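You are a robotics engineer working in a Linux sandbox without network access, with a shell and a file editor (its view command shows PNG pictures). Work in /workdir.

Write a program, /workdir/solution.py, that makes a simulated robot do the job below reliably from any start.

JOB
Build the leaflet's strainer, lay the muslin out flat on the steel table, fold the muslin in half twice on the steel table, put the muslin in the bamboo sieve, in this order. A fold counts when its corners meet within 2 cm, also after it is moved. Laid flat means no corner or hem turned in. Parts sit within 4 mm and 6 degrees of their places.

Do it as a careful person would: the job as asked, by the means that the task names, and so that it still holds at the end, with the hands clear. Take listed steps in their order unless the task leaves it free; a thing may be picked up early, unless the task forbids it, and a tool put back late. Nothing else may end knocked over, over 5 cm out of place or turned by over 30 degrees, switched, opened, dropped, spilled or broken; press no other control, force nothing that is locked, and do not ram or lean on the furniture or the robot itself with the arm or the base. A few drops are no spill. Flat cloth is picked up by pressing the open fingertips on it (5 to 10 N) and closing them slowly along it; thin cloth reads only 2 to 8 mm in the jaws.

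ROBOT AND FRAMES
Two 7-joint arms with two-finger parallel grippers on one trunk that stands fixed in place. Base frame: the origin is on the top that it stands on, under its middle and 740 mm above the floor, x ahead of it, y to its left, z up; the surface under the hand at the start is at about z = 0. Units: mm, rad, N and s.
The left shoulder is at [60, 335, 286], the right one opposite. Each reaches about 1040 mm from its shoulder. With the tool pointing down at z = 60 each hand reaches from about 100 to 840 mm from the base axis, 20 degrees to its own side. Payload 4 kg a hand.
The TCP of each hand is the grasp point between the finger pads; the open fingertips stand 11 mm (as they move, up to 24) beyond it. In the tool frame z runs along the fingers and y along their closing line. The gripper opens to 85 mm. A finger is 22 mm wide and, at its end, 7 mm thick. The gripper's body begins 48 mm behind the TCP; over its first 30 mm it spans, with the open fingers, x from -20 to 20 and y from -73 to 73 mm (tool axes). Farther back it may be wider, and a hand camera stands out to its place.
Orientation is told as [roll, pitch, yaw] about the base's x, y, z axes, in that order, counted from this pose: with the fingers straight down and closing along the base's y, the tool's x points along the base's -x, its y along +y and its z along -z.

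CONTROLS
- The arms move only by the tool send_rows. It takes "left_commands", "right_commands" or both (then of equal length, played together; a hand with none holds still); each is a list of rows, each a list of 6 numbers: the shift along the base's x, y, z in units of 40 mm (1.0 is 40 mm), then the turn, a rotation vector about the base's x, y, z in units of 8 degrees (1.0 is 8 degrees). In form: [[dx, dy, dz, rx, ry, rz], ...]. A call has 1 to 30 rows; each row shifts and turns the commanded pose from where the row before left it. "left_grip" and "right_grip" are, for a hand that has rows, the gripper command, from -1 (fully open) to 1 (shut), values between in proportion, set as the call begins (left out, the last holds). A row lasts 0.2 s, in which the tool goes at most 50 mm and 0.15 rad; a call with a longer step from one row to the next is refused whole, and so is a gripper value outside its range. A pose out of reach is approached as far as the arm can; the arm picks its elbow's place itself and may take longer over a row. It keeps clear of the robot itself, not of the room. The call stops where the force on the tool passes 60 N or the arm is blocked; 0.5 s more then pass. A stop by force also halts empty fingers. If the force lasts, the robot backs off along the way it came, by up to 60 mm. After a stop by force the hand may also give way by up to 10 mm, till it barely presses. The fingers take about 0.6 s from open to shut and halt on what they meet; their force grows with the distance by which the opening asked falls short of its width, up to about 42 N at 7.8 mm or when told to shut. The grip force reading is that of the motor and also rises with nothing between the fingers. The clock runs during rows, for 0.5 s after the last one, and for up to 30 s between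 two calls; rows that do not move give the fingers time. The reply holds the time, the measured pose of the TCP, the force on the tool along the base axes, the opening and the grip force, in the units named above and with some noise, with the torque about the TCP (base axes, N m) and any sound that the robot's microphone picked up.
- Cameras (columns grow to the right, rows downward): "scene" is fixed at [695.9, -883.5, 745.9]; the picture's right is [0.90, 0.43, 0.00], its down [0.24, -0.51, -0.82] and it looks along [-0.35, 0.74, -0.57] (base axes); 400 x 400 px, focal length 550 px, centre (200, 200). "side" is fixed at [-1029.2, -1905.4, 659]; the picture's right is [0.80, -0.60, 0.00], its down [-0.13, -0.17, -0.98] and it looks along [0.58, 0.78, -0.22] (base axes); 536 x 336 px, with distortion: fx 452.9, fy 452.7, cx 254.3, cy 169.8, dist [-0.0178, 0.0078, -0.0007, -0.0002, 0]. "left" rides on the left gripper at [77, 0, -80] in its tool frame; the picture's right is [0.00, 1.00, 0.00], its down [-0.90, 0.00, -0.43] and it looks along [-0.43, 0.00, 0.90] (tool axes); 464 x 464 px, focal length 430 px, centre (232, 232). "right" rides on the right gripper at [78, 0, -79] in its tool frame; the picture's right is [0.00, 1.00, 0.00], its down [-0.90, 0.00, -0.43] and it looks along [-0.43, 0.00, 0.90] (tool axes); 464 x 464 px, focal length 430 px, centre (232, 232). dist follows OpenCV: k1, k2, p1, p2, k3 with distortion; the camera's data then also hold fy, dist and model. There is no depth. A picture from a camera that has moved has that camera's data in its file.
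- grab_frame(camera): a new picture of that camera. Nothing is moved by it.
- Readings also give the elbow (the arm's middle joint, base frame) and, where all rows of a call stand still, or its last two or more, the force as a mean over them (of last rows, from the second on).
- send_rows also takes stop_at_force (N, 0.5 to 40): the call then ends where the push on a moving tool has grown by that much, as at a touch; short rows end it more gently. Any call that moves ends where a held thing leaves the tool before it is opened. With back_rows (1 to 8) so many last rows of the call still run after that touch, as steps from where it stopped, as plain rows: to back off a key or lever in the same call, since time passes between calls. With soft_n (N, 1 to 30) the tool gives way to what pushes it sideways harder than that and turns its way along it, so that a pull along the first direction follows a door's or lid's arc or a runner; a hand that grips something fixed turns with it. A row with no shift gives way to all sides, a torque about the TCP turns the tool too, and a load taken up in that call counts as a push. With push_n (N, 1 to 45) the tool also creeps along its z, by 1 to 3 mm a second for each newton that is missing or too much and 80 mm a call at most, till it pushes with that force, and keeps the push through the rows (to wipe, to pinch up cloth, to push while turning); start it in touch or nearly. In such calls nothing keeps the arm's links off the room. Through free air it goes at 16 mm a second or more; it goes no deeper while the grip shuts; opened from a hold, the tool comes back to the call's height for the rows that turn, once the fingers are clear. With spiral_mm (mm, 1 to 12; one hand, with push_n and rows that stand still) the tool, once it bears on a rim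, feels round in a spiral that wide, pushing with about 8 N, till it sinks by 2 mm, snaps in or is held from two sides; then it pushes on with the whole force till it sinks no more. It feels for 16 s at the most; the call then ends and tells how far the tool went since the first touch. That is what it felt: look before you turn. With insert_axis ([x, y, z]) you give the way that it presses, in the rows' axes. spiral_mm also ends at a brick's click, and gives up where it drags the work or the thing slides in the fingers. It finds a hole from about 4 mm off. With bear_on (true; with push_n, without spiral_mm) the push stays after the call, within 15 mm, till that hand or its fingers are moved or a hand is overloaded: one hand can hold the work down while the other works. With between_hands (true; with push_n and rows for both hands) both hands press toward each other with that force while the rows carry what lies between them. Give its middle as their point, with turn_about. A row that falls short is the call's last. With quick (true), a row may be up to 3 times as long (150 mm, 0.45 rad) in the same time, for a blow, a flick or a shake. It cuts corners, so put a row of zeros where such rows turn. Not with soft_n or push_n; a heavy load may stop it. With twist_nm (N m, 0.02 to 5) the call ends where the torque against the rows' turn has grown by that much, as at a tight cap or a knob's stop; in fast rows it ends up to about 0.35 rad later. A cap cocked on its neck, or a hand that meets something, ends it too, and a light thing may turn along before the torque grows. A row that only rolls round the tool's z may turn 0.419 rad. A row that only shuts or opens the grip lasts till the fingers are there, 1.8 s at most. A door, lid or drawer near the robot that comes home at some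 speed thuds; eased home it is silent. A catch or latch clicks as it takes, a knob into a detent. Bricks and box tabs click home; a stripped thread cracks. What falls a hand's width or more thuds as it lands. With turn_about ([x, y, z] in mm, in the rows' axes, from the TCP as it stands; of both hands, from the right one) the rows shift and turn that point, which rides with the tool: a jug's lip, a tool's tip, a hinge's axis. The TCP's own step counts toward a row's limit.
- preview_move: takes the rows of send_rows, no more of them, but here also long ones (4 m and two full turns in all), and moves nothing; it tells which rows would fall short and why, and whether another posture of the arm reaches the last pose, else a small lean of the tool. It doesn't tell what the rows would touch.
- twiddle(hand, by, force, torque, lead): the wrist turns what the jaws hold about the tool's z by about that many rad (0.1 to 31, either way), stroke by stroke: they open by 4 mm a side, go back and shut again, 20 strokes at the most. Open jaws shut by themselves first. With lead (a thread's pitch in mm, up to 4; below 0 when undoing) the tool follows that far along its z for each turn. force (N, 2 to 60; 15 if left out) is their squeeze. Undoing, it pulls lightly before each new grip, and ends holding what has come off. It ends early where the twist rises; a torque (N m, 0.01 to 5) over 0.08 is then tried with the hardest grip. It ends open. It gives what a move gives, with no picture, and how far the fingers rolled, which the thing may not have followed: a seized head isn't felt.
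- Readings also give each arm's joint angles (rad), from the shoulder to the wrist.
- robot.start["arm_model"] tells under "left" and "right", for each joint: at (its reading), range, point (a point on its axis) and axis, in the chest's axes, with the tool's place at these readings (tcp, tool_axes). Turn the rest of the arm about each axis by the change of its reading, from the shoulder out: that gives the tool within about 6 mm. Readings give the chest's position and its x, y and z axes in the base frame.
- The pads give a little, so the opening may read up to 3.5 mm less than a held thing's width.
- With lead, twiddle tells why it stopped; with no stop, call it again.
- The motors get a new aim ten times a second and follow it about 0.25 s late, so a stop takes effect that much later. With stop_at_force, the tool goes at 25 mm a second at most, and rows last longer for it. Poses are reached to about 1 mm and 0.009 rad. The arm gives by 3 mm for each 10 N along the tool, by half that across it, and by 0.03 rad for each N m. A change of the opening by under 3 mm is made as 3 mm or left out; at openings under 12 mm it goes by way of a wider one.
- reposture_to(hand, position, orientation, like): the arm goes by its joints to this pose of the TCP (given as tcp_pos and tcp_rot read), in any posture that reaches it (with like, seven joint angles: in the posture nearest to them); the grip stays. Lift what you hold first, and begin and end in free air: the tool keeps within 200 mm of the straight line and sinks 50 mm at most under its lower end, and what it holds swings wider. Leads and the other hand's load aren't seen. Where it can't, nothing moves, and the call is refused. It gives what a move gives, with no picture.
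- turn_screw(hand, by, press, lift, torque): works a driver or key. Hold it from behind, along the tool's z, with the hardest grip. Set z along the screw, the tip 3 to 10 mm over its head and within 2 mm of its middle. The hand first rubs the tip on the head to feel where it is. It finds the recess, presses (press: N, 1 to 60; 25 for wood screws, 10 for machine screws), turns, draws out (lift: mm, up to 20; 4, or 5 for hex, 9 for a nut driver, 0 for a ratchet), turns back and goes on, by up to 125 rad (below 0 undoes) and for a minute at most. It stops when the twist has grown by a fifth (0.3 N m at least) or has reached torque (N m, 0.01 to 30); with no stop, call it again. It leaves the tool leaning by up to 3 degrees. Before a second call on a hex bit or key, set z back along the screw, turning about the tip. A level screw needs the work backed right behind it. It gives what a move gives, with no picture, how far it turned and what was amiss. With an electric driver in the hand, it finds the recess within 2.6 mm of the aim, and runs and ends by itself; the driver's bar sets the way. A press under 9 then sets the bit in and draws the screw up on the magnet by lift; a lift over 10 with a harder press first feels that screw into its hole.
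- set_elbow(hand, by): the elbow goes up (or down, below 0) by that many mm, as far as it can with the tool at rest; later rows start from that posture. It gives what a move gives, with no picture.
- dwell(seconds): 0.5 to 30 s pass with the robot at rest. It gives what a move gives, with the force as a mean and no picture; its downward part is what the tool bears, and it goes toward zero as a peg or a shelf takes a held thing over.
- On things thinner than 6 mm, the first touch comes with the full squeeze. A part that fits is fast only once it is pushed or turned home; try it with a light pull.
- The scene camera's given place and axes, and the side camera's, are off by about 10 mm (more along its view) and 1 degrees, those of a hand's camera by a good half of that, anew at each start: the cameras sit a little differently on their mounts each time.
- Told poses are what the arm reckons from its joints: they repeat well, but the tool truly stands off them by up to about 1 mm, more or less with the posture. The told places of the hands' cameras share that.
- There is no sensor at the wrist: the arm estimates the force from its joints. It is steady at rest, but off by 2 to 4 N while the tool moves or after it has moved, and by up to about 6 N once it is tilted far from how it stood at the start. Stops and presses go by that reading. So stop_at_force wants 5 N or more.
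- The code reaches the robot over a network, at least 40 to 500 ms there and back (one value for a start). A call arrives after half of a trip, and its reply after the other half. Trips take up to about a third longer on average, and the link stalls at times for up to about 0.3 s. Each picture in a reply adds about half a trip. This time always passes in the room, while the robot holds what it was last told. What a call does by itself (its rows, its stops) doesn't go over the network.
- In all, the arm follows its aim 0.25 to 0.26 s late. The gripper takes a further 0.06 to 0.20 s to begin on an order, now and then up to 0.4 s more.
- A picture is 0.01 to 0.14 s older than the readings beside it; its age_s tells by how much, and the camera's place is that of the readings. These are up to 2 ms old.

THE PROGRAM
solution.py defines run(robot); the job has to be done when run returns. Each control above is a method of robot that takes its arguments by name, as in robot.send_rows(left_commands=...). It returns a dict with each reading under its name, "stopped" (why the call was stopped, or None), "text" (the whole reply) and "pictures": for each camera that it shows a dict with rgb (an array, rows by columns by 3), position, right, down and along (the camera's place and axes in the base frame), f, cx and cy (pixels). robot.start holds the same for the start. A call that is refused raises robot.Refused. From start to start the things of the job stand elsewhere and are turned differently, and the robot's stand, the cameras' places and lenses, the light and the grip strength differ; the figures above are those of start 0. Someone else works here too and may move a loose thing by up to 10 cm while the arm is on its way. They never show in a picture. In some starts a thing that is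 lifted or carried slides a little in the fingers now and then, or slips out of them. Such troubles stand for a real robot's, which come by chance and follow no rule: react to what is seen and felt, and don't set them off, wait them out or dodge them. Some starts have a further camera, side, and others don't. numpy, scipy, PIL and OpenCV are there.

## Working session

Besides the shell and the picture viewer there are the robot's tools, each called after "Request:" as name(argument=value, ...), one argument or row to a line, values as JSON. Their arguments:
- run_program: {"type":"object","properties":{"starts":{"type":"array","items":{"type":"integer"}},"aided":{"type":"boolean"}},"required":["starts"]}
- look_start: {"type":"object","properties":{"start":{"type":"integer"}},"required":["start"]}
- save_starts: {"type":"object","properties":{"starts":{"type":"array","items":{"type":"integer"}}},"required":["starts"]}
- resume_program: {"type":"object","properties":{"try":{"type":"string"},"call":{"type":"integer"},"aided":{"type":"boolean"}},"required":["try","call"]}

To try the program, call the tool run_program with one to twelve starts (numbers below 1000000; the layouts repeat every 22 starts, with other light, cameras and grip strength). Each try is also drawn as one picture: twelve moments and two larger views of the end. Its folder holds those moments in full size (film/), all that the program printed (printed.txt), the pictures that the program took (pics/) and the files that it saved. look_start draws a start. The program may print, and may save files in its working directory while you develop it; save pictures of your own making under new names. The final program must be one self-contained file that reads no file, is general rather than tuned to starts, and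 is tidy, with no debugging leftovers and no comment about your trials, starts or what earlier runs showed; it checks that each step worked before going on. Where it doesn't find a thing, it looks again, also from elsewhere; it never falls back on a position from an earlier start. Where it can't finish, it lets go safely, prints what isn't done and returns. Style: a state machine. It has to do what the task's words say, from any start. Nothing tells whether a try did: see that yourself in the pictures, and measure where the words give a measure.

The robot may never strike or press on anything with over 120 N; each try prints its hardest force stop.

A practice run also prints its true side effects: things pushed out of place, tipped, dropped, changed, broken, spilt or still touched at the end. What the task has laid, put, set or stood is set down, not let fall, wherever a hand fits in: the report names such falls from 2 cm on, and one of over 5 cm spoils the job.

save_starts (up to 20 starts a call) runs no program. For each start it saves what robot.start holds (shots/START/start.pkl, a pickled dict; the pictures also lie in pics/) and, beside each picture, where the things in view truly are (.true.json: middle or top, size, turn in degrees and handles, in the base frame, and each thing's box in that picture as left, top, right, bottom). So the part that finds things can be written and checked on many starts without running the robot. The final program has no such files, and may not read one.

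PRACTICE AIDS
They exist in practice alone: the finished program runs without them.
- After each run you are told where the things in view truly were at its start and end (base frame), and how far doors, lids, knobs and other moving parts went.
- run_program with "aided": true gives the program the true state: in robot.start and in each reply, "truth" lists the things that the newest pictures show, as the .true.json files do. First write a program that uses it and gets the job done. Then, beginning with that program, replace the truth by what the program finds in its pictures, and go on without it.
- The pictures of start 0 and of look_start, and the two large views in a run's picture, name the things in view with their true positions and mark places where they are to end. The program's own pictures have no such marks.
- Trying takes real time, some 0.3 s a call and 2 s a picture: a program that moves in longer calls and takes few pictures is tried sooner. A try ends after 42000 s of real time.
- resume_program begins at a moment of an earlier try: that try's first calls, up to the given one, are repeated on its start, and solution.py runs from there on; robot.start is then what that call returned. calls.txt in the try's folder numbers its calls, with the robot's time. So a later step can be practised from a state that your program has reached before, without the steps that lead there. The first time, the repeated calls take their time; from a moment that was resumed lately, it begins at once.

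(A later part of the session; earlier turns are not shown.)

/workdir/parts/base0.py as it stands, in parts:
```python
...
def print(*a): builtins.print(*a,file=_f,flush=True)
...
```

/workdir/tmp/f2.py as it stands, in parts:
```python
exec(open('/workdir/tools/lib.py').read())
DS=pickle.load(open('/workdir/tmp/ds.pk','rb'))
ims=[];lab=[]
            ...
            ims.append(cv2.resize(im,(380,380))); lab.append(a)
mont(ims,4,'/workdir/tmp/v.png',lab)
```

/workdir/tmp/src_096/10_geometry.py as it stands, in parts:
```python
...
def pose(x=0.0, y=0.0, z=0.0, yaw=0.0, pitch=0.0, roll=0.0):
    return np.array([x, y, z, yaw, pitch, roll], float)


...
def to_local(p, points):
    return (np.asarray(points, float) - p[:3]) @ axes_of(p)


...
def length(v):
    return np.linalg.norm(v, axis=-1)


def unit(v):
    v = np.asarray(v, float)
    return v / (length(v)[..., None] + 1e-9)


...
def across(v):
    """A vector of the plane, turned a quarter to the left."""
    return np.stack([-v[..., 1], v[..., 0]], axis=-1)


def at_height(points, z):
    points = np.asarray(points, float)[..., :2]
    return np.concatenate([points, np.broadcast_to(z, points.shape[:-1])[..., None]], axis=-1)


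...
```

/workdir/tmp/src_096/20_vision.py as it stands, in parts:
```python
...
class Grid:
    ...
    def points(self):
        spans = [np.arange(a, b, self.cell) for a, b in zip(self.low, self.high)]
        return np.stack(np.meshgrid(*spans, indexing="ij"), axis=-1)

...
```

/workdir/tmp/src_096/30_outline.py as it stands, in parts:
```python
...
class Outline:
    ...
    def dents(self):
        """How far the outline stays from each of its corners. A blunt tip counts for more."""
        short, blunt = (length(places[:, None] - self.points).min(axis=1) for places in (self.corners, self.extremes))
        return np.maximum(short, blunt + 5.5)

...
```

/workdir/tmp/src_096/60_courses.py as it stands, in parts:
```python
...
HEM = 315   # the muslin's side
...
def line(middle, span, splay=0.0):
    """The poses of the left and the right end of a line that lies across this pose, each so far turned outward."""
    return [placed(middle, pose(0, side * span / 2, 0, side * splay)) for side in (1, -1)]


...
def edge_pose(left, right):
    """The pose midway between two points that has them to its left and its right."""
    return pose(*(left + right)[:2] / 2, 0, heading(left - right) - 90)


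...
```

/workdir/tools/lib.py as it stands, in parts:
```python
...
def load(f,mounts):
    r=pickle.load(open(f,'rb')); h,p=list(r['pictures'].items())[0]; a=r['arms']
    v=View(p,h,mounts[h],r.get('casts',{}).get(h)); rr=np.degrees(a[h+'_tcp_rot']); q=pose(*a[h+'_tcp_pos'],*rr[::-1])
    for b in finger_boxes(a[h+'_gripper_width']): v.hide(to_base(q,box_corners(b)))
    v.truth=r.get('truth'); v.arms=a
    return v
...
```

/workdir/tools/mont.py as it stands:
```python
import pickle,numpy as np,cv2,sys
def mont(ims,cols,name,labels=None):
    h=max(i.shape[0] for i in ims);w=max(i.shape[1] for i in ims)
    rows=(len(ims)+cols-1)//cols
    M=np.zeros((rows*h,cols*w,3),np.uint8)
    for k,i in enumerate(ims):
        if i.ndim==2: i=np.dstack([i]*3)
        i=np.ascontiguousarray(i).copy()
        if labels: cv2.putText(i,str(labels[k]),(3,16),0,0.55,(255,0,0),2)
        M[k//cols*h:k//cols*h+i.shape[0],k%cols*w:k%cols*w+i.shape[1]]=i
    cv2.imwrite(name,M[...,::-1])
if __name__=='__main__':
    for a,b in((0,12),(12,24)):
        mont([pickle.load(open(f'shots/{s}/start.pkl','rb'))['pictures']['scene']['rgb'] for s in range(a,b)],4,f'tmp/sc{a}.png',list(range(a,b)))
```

```bash
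cd /workdir && cat > tmp/j1.py <<'EOF'
exec(open('/workdir/tools/lib.py').read())
P=pickle.load(open('/workdir/tmp/pks.pk','rb'))
rows=[]
for key,p in P.items():
    o=Outline(p['points'],[]); C=p['C']; X=o.extremes; k=length(X-C.mean(0)[:2]).argmin()
    u=unit(X[k]-X[k-2]); t=across(u)
    ex=length(np.roll(X,-1,axis=0)-X)-154; pr=ex+np.roll(ex,1); fan=(pr-np.roll(pr,2)/2).max()
    r=o.points@u; w=o.points@t; top=r.max()
    wid=[np.ptp(w[r>top-d])-2*d for d in (3,6,10,16,25,40)]
    rows.append(dict(key=key,g2=length((C[:,None]-C)[...,:2]).max(),g3=length(C[:,None]-C).max(),tan=np.ptp(C[:,:2]@t),rad=np.ptp(C[:,:2]@u),z=np.ptp(C[:,2]),fan=fan,fk=pr[k]-pr[k-2]/2,mx=ex.max(),wid=wid,dent=o.dents.max(),dk=o.dents[k],blunt=2*(X[k]@u-top),area=o.area/154**2,diag=top-r.min(),cross=np.ptp(w)))
if __name__=='__main__':
    A=lambda n:np.array([r[n] for r in rows])
    for n in ('fan','fk','mx','dk','blunt','area','diag','cross'): print(n,[round(np.corrcoef(A(n),np.minimum(A(m),35))[0,1],2) for m in ('g2','g3','tan')])
    for i in range(6): print('wid',i,[round(np.corrcoef(A('wid')[:,i],np.minimum(A(m),35))[0,1],2) for m in ('g2','g3','tan')])
    acc=(A('fan')<14)&(A('mx')<12.5)&(A('dent')<19)
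    print(len(rows),acc.sum(),(acc&(A('g2')>20)).sum(),(acc&(A('g3')>20)).sum(),(~acc&(A('g3')<=20)).sum())
    for r,a in sorted(zip(rows,acc),key=lambda x:-x[0]['g2']):
        if a and r['g2']>16.5: print(r['key'],*[f"{n}={r[n]:.0f}" for n in ('g2','g3','tan','rad','z','fan','mx','blunt','diag','cross')],np.round(r['wid']))
EOF
python3 tmp/j1.py
```

```text
fan [np.float64(0.52), np.float64(0.45), np.float64(0.53)]
fk [np.float64(0.33), np.float64(0.24), np.float64(0.42)]
mx [np.float64(0.52), np.float64(0.47), np.float64(0.49)]
dk [np.float64(0.55), np.float64(0.51), np.float64(0.69)]
blunt [np.float64(0.54), np.float64(0.5), np.float64(0.68)]
area [np.float64(0.28), np.float64(0.23), np.float64(0.27)]
diag [np.float64(0.04), np.float64(0.03), np.float64(-0.08)]
cross [np.float64(-0.07), np.float64(-0.08), np.float64(-0.09)]
wid 0 [np.float64(0.19), np.float64(0.18), np.float64(0.28)]
wid 1 [np.float64(0.35), np.float64(0.32), np.float64(0.49)]
wid 2 [np.float64(0.45), np.float64(0.41), np.float64(0.59)]
wid 3 [np.float64(0.5), np.float64(0.46), np.float64(0.64)]
wid 4 [np.float64(0.49), np.float64(0.47), np.float64(0.64)]
wid 5 [np.float64(0.43), np.float64(0.42), np.float64(0.57)]
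197 111 26 43 11
('/046_start59', 383) g2=84 g3=84 tan=67 rad=67 z=13 fan=9 mx=2 blunt=9 diag=199 cross=216 [ 2.  1. -2. -3. 31. 20.]
('049_start102', 235) g2=69 g3=69 tan=56 rad=42 z=7 fan=9 mx=7 blunt=23 diag=202 cross=206 [15. 20. 23. 21. 21. 26.]
('073_start140', 270) g2=49 g3=49 tan=43 rad=48 z=9 fan=6 mx=5 blunt=15 diag=202 cross=217 [ 7.  9. 11. 10. 17. 17.]
('/048_start86', 234) g2=48 g3=58 tan=33 rad=35 z=38 fan=13 mx=10 blunt=14 diag=211 cross=214 [ 3. 11. 11.  9. 19. 10.]
('/047_start73', 387) g2=47 g3=50 tan=47 rad=27 z=16 fan=5 mx=6 blunt=25 diag=203 cross=204 [20. 22. 23. 24. 11.  9.]
('069_start127', 336) g2=45 g3=45 tan=19 rad=41 z=1 fan=12 mx=9 blunt=8 diag=217 cross=214 [ 6.  6.  5.  4. -1. -3.]
('/042_start52', 316) g2=37 g3=37 tan=34 rad=17 z=8 fan=14 mx=8 blunt=25 diag=216 cross=212 [ 9. 22. 22. 22. 18. 15.]
('/046_start67', 344) g2=35 g3=35 tan=35 rad=19 z=15 fan=13 mx=10 blunt=8 diag=209 cross=216 [ 4.  6.  5.  3.  6. -0.]
('/046_start65', 428) g2=35 g3=35 tan=31 rad=30 z=12 fan=14 mx=12 blunt=10 diag=214 cross=212 [ 0. -0.  6. 20. 18. 10.]
('051_start117', 232) g2=34 g3=35 tan=29 rad=16 z=16 fan=10 mx=5 blunt=15 diag=213 cross=210 [11. 11. 12. 15. 13. 15.]
('051_start116', 362) g2=32 g3=36 tan=27 rad=22 z=19 fan=4 mx=1 blunt=21 diag=204 cross=202 [11. 15. 16. 25. 26. 26.]
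('/047_start77', 330) g2=31 g3=31 tan=14 rad=30 z=6 fan=5 mx=5 blunt=14 diag=215 cross=214 [ 5.  4. 11.  9.  3.  2.]
('069_start123', 319) g2=30 g3=30 tan=28 rad=20 z=3 fan=5 mx=6 blunt=8 diag=216 cross=216 [ 2.  0.  2.  9. 12. 11.]
('/042_start54', 530) g2=28 g3=29 tan=26 rad=18 z=12 fan=9 mx=8 blunt=11 diag=220 cross=213 [2. 8. 8. 6. 4. 7.]
('/042_start46', 248) g2=26 g3=31 tan=23 rad=15 z=18 fan=12 mx=5 blunt=5 diag=212 cross=217 [ 2.  1.  2.  4. 11. 10.]
('095_start192', 225) g2=26 g3=27 tan=11 rad=24 z=3 fan=13 mx=10 blunt=6 diag=218 cross=217 [1. 4. 5. 4. 5. 1.]
('069_start125', 355) g2=26 g3=32 tan=26 rad=11 z=22 fan=6 mx=5 blunt=12 diag=216 cross=214 [ 2.  4. 12.  9. 11.  6.]
('097_start225', 645) g2=24 g3=26 tan=24 rad=5 z=9 fan=13 mx=10 blunt=15 diag=210 cross=219 [ 5. 12. 11. 12.  7. 10.]
('/042_start57', 292) g2=24 g3=29 tan=24 rad=18 z=17 fan=9 mx=6 blunt=6 diag=217 cross=218 [ 3.  4.  3. 10.  9.  7.]
('/048_start83', 258) g2=23 g3=23 tan=10 rad=21 z=6 fan=12 mx=7 blunt=9 diag=215 cross=217 [5. 8. 9. 8. 9. 8.]
('097_start225', 637) g2=22 g3=27 tan=21 rad=8 z=15 fan=4 mx=5 blunt=12 diag=206 cross=216 [ 4.  4. 11. 11. 13. 17.]
('097_start216', 304) g2=21 g3=24 tan=21 rad=14 z=13 fan=13 mx=10 blunt=16 diag=211 cross=205 [15. 14. 13. 14. 11. 10.]
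('/047_start82', 424) g2=21 g3=29 tan=16 rad=17 z=24 fan=11 mx=7 blunt=15 diag=214 cross=215 [10. 13. 13. 10. 12. 13.]
('069_start119', 284) g2=20 g3=33 tan=11 rad=20 z=32 fan=9 mx=11 blunt=2 diag=218 cross=208 [ 0. -0. -3. -2. -0. -1.]
('089_start175', 225) g2=20 g3=25 tan=19 rad=10 z=21 fan=8 mx=8 blunt=10 diag=216 cross=215 [3. 6. 8. 8. 9. 8.]
('/042_start56', 216) g2=20 g3=27 tan=20 rad=8 z=23 fan=7 mx=6 blunt=22 diag=212 cross=220 [18. 18. 21. 23. 21. 18.]
('/048_start88', 372) g2=20 g3=28 tan=15 rad=18 z=21 fan=11 mx=8 blunt=16 diag=213 cross=223 [15. 14. 14. 13. 12. 13.]
('079_start149', 223) g2=19 g3=22 tan=19 rad=8 z=13 fan=14 mx=12 blunt=17 diag=217 cross=220 [ 2. 14. 13. 15. 11. 11.]
('/047_start81', 467) g2=19 g3=22 tan=19 rad=14 z=13 fan=6 mx=7 blunt=19 diag=215 cross=209 [ 6. 18. 16. 16. 15. 12.]
('095_start192', 217) g2=19 g3=21 tan=9 rad=17 z=10 fan=8 mx=7 blunt=6 diag=210 cross=223 [3. 4. 5. 4. 3. 4.]
('097_start215', 478) g2=19 g3=20 tan=18 rad=6 z=8 fan=11 mx=8 blunt=14 diag=209 cross=210 [ 4.  4. 13. 12. 11.  7.]
('089_start170', 203) g2=18 g3=21 tan=18 rad=7 z=14 fan=8 mx=8 blunt=8 diag=217 cross=214 [2. 6. 7. 9. 9. 8.]
('092_start176', 300) g2=17 g3=18 tan=15 rad=12 z=8 fan=13 mx=9 blunt=9 diag=209 cross=214 [7. 8. 7. 6. 8. 5.]
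('/048_start95', 243) g2=17 g3=23 tan=14 rad=13 z=18 fan=5 mx=5 blunt=13 diag=216 cross=218 [ 0.  9.  8.  8.  9. 10.]
('088_start161', 259) g2=17 g3=20 tan=17 rad=1 z=11 fan=13 mx=10 blunt=17 diag=210 cross=220 [15. 13. 13. 18. 18. 16.]
('097_start220', 386) g2=17 g3=18 tan=16 rad=5 z=10 fan=14 mx=6 blunt=18 diag=204 cross=213 [16. 16. 15. 15. 16. 15.]
('096_start200', 246) g2=17 g3=18 tan=15 rad=7 z=7 fan=10 mx=8 blunt=13 diag=213 cross=216 [11. 10. 10. 11. 10. 12.]
```

```bash
cd /workdir && cat > tmp/j2.py <<'EOF'
__name__='x'; exec(open('/workdir/tmp/j1.py').read())
import re
R=[r for r in rows if int(re.search(r'\d{3}',r['key'][0])[0])>=79]
A=lambda n:np.array([r[n] for r in R]); W=A('wid')
print(len(R),(A('g2')<=20).sum(),(A('g3')<=20).sum())
F=dict(fan=A('fan'),mx=A('mx'),blunt=A('blunt'),w=W[:,2:5].max(1),w2=W[:,1:].mean(1),area=A('area')*100,diag=A('diag'),cross=A('cross'),fk=A('fk'))
y=np.minimum(A('g2'),30)
res=[]
for k in (1,2,3):
  for c in itertools.combinations(F,k):
    M=np.c_[np.ones(len(R)),np.array([F[n] for n in c]).T]; b=np.linalg.lstsq(M,y,rcond=None)[0]; res.append((k,round((M@b-y).std(),2),c,np.round(b,2).tolist()))
for k in (1,2,3):
    for r in sorted(r for r in res if r[0]==k)[:4]: print(r)
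im=np.full((620,1240,3),255,np.uint8)
for j,(a,b) in enumerate((('blunt','mx'),('w2','fan'))):
  for g in range(0,31,5): cv2.line(im,(620*j+10+20*g,0),(620*j+10+20*g,620),(220,220,220)); cv2.line(im,(620*j,610-20*g),(620*j+620,610-20*g),(220,220,220))
  for i,r in enumerate(R):
    cv2.putText(im,'%d'%round(r['g2']),(620*j+5+int(20*min(F[a][i],29)),614-int(20*min(F[b][i],29.5))),0,0.4,(0,0,255) if r['g2']>20 else (0,140,255) if r['g3']>20 else (0,120,0),1)
cv2.imwrite('/workdir/tmp/v.png',im)
EOF
python3 tmp/j2.py
```

```text
150 91 77
(1, np.float64(5.15), ('fan',), [7.54, 0.76])
(1, np.float64(5.35), ('fk',), [9.7, 0.66])
(1, np.float64(5.38), ('mx',), [6.52, 1.15])
(1, np.float64(5.52), ('w',), [8.47, 0.73])
(2, np.float64(4.83), ('fan', 'w'), [6.46, 0.51, 0.35])
(2, np.float64(4.88), ('mx', 'w'), [5.49, 0.72, 0.41])
(2, np.float64(4.9), ('fan', 'blunt'), [6.42, 0.52, 0.3])
(2, np.float64(4.94), ('fan', 'w2'), [6.82, 0.56, 0.3])
(3, np.float64(4.68), ('fan', 'w', 'w2'), [5.97, 0.49, 1.3, -1.04])
(3, np.float64(4.77), ('mx', 'w', 'w2'), [5.18, 0.67, 1.25, -0.91])
(3, np.float64(4.8), ('fan', 'blunt', 'w'), [6.69, 0.54, -0.36, 0.7])
(3, np.float64(4.8), ('fan', 'mx', 'w'), [5.92, 0.33, 0.3, 0.35])
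```

View /workdir/tmp/v.png

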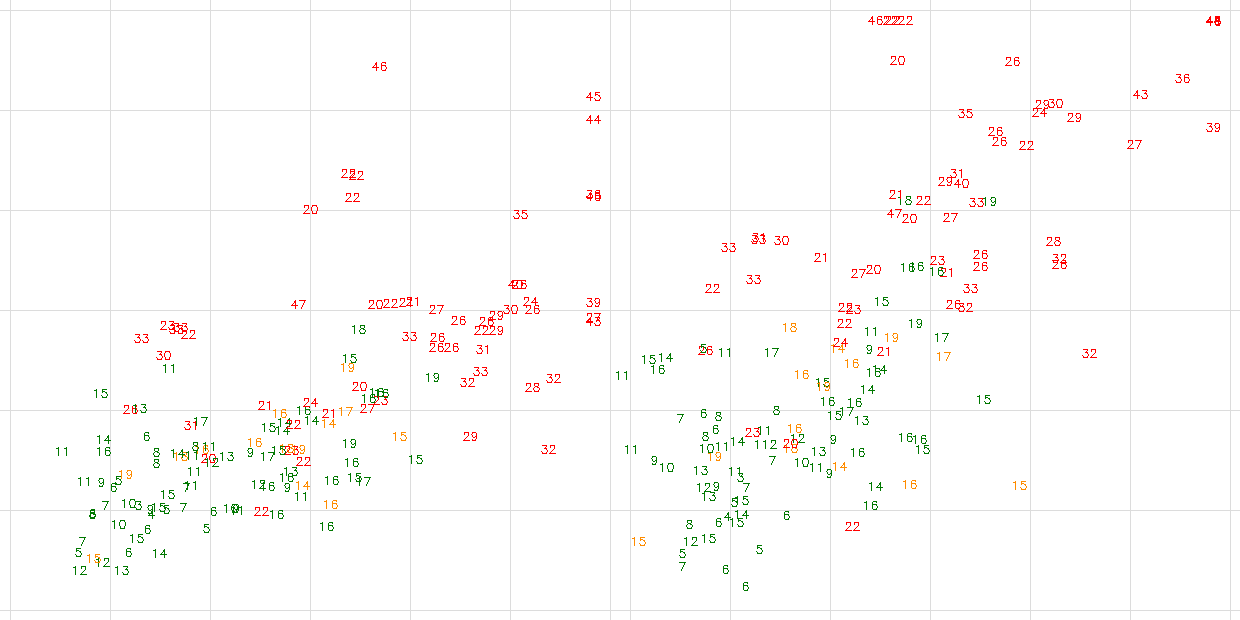

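```bash
cd /workdir && for r in $(seq 70 96); do d=$(ls -d runs/0${r}_* 2>/dev/null | head -1); [ -z "$d" ] && continue; echo "$r n=$(ls -d runs/0${r}_* | wc -l) $(grep -ah ' VAR ' runs/0${r}_*/log.txt | sed 's/.*VAR //' | sort -u | tr -d " '" | tr '\n' ' ' | cut -c1-200) $(grep -o 'push_n=[a-zA-Z0-9_\[]*' $d/solution.py | sort | uniq -c | awk '{print $2}' | sed 's/push_n=//' | tr '\n' ',') $(grep -h 'Stack((HEM, 15' $d/solution.py | cut -c1-90)"; done; cat tools/st.py; cat tmp/tent.py | head -30
```

```text
70 n=1  12,7,8,9,           Stack((HEM, 152), 39, 10.5, 24, 3, 4.5, 24),
71 n=1  12,7,8,9,           Stack((HEM, 152), 39, 10.5, 24, 3, 4.5, 24),
72 n=1  12,7,8,9,           Stack((HEM, 152), 39, 10.5, 24, 3, 4.5, 24),
73 n=12 {side:-1} {side:1}  12,7,8,9, STACKS = Stack((HEM, HEM), 35, 2.5), Stack((HEM, 154), 39, 4.5), Stack((154, 154), 41, 8)
74 n=1  12,7,8,9, STACKS = Stack((HEM, HEM), 35, 2.5), Stack((HEM, 154), 39, 4.5), Stack((154, 154), 41, 8)
75 n=1  12,7,8,9, STACKS = Stack((HEM, HEM), 35, 2.5), Stack((HEM, 154), 50, 4.5), Stack((154, 154), 41, 8)
76 n=1  12,7,8,9, STACKS = Stack((HEM, HEM), 35, 2.5), Stack((HEM, 154), 50, 4.5), Stack((154, 154), 41, 8)
77 n=1  12,7,8,9, STACKS = Stack((HEM, HEM), 35, 2.5), Stack((HEM, 154), 50, 4.5), Stack((154, 154), 41, 8)
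78 n=1  12,7,8,9, STACKS = Stack((HEM, HEM), 35, 2.5), Stack((HEM, 154), 50, 4.5), Stack((154, 154), 41, 8)
79 n=12 {lay:edge} {lay:quick}  12,7,8,9, STACKS = Stack((HEM, HEM), 35, 2.5), Stack((HEM, 154), 50, 4.5), Stack((154, 154), 41, 8)
80 n=1  12,7,8,9, STACKS = Stack((HEM, HEM), 35, 2.5), Stack((HEM, 154), 50, 4.5), Stack((154, 154), 41, 8)
81 n=1  12,7,8,9, STACKS = Stack((HEM, HEM), 35, 2.5), Stack((HEM, 154), 50, 4.5), Stack((154, 154), 41, 8)
82 n=1  12,7,8,9, STACKS = Stack((HEM, HEM), 35, 2.5), Stack((HEM, 154), 50, 4.5), Stack((154, 154), 41, 8)
83 n=1  12,7,8,9, STACKS = Stack((HEM, HEM), 35, 2.5), Stack((HEM, 154), 50, 4.5), Stack((154, 154), 41, 8)
84 n=1  12,7,8,9, STACKS = Stack((HEM, HEM), 35, 2.5), Stack((HEM, 154), 50, 4.5), Stack((154, 154), 41, 8)
85 n=1  12,7,8,9, STACKS = Stack((HEM, HEM), 35, 2.5), Stack((HEM, 154), 50, 4.5), Stack((154, 154), 41, 8)
86 n=1  12,7,8,9, STACKS = Stack((HEM, HEM), 35, 2.5), Stack((HEM, 154), 50, 4.5), Stack((154, 154), 41, 8)
87 n=1  12,7,8,9, STACKS = Stack((HEM, HEM), 35, 2.5), Stack((HEM, 154), 50, 4.5), Stack((154, 154), 41, 8)
88 n=12 {}  12,7,8,9, STACKS = Stack((HEM, HEM), 35, 2.5), Stack((HEM, 154), 50, 4.5), Stack((154, 154), 41, 8)
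89 n=12 {}  12,7,8,9,           Stack((HEM, 154), 50, 4.5, ((-2, 25, 9), (1, 17, 21))),
90 n=1  12,7,8,9,           Stack((HEM, 154), 50, 5.3, 4.5, ((-2, 25, 9), (1, 17, 21))),
91 n=1  12,7,8,9,           Stack((HEM, 154), 50, 5.3, 4.5, ((-2, 25, 9), (1, 17, 21))),
92 n=12 {}  12,7,8,9,           Stack((HEM, 154), 50, 5.3, 4.5, ((-2, 25, 9), (1, 17, 21))),
93 n=1  12,7,8,9,           Stack((HEM, 154), 50, 4.5, ((-2, 25, 9), (1, 17, 21))),
94 n=1  12,7,8,9,           Stack((HEM, 154), 50, 4.5, ((-2, 25, 9), (1, 17, 21))),
95 n=12 {}  12,7,8,9,           Stack((HEM, 154), 50, 4.5, ((-2, 25, 9), (1, 17, 21))),
96 n=12 {snap:1}  12,7,8,9,           Stack((HEM, 154), 50, 4.5, ((-2, 25, 9), (1, 17, 21))),
# writes tmp/st.py: restore(robot) for the given run dirs (picked by the true leaflet + mounts are per start, so key on joint/time)
import sys,pickle,numpy as np,re
out={}
for d in sys.argv[1:]:
    d,call=d.split(':')
    st=pickle.load(open(f'runs/{d}/state.pk','rb'))
    t=float([l for l in open(f'runs/{d}/calls.txt') if l.startswith(call+' ')][0].split()[1])
    cv=lambda v:{k:cv(x) for k,x in v.items()} if isinstance(v,dict) else np.array(v).tolist()
    out[t]=cv(st)
open('tmp/st.py','w').write(f'STATES={out!r}\n'+'''
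def restore(robot):
    st=STATES[min(STATES,key=lambda t:abs(t-robot.r.start.get('t',robot.start['t']-1)))]
    pickle.dump(st,open('state.pk','wb'))
    job=Job(robot); room,arms,S=job.room,job.arms,job.strainer; room.wall,room.right_edge,room.left_edge=st['table']
    room.things=[Thing(s,np.array(st[s.name])) for s in (LEAFLET,PAN,SIEVE)]
    arms.mounts={h:np.array(m) for h,m in st['mounts'].items()}; arms.casts={h:np.array(m) for h,m in st.get('casts',{}).items()}
    arms.last_yaw={h:unwound(h,arms.pose(h))[3] for h in HANDS}
    S.leaflet,S.pan=room.things[:2]; S.parts[SIEVE]=room.things[2:]; job.muslin=Muslin(arms,room)
    job.states[State.SURVEY]=(lambda:State.ASSESS,None,1)
    return job
''')
DRAPING = ((-125, 175, 0), (-40, 95, 0), (35, 30, 25), (70, 8, 40))
def tent(M, inset=20, opening=None, one=False):
    arms, stack, options = M.arms, M.stack, []
    for k in (range(4) if not M.folds else (1, 3)):
      for turn in (0,) if one or not M.folds else (0, 45, -45):
        a, b, c, d = corners = np.roll(M.outline.corners, -k, axis=0)
        start, span = edge_pose((a + d) / 2, (b + c) / 2), length(a + d - b - c) / 2 - 2 * inset
        lane = start + pose(yaw=turn)
        stations = [start, start + pose(z=40), start + pose(z=175)] + [placed(lane, pose(ahead, 0, z, 0, tilt)) for ahead, z, tilt in DRAPING]
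        cost, course = plan_line(M.room, [[p] if one else line(p, span) for p in stations], IN_A_FOLD, 4, ONE_HANDED if one else TWO_HANDED)
        options.append((cost + 1.5 * (not M.folds and unit(a - d) @ M.laid_towards < 0.7), course, corners, direction(lane[YAW])))
    _, course, corners, way = min(options, key=lambda o: o[0])
    note('FOLD', M.folds, [o[0] for o in options], [p[3:] for p in course[0].values()], [p[3:] for p in course[-1].values()], way)
    h = list(course[0])[:1]
    M.hover(course[0], opening or stack.opening)
    M.pinch(course[0]); snap(arms, 'p', h)
    M.carry(course, 1, 3, 20); snap(arms, 'h', h)
    M.carry(course, 3, 5, 18); snap(arms, 'd', h)
    M.follow(course[5:], 15, despite_slips=True); snap(arms, 'e', h)
    M.open_sides = M.open_sides + [-way]
    M.let_go(course[0], (*20 * way, 24), 20)
```

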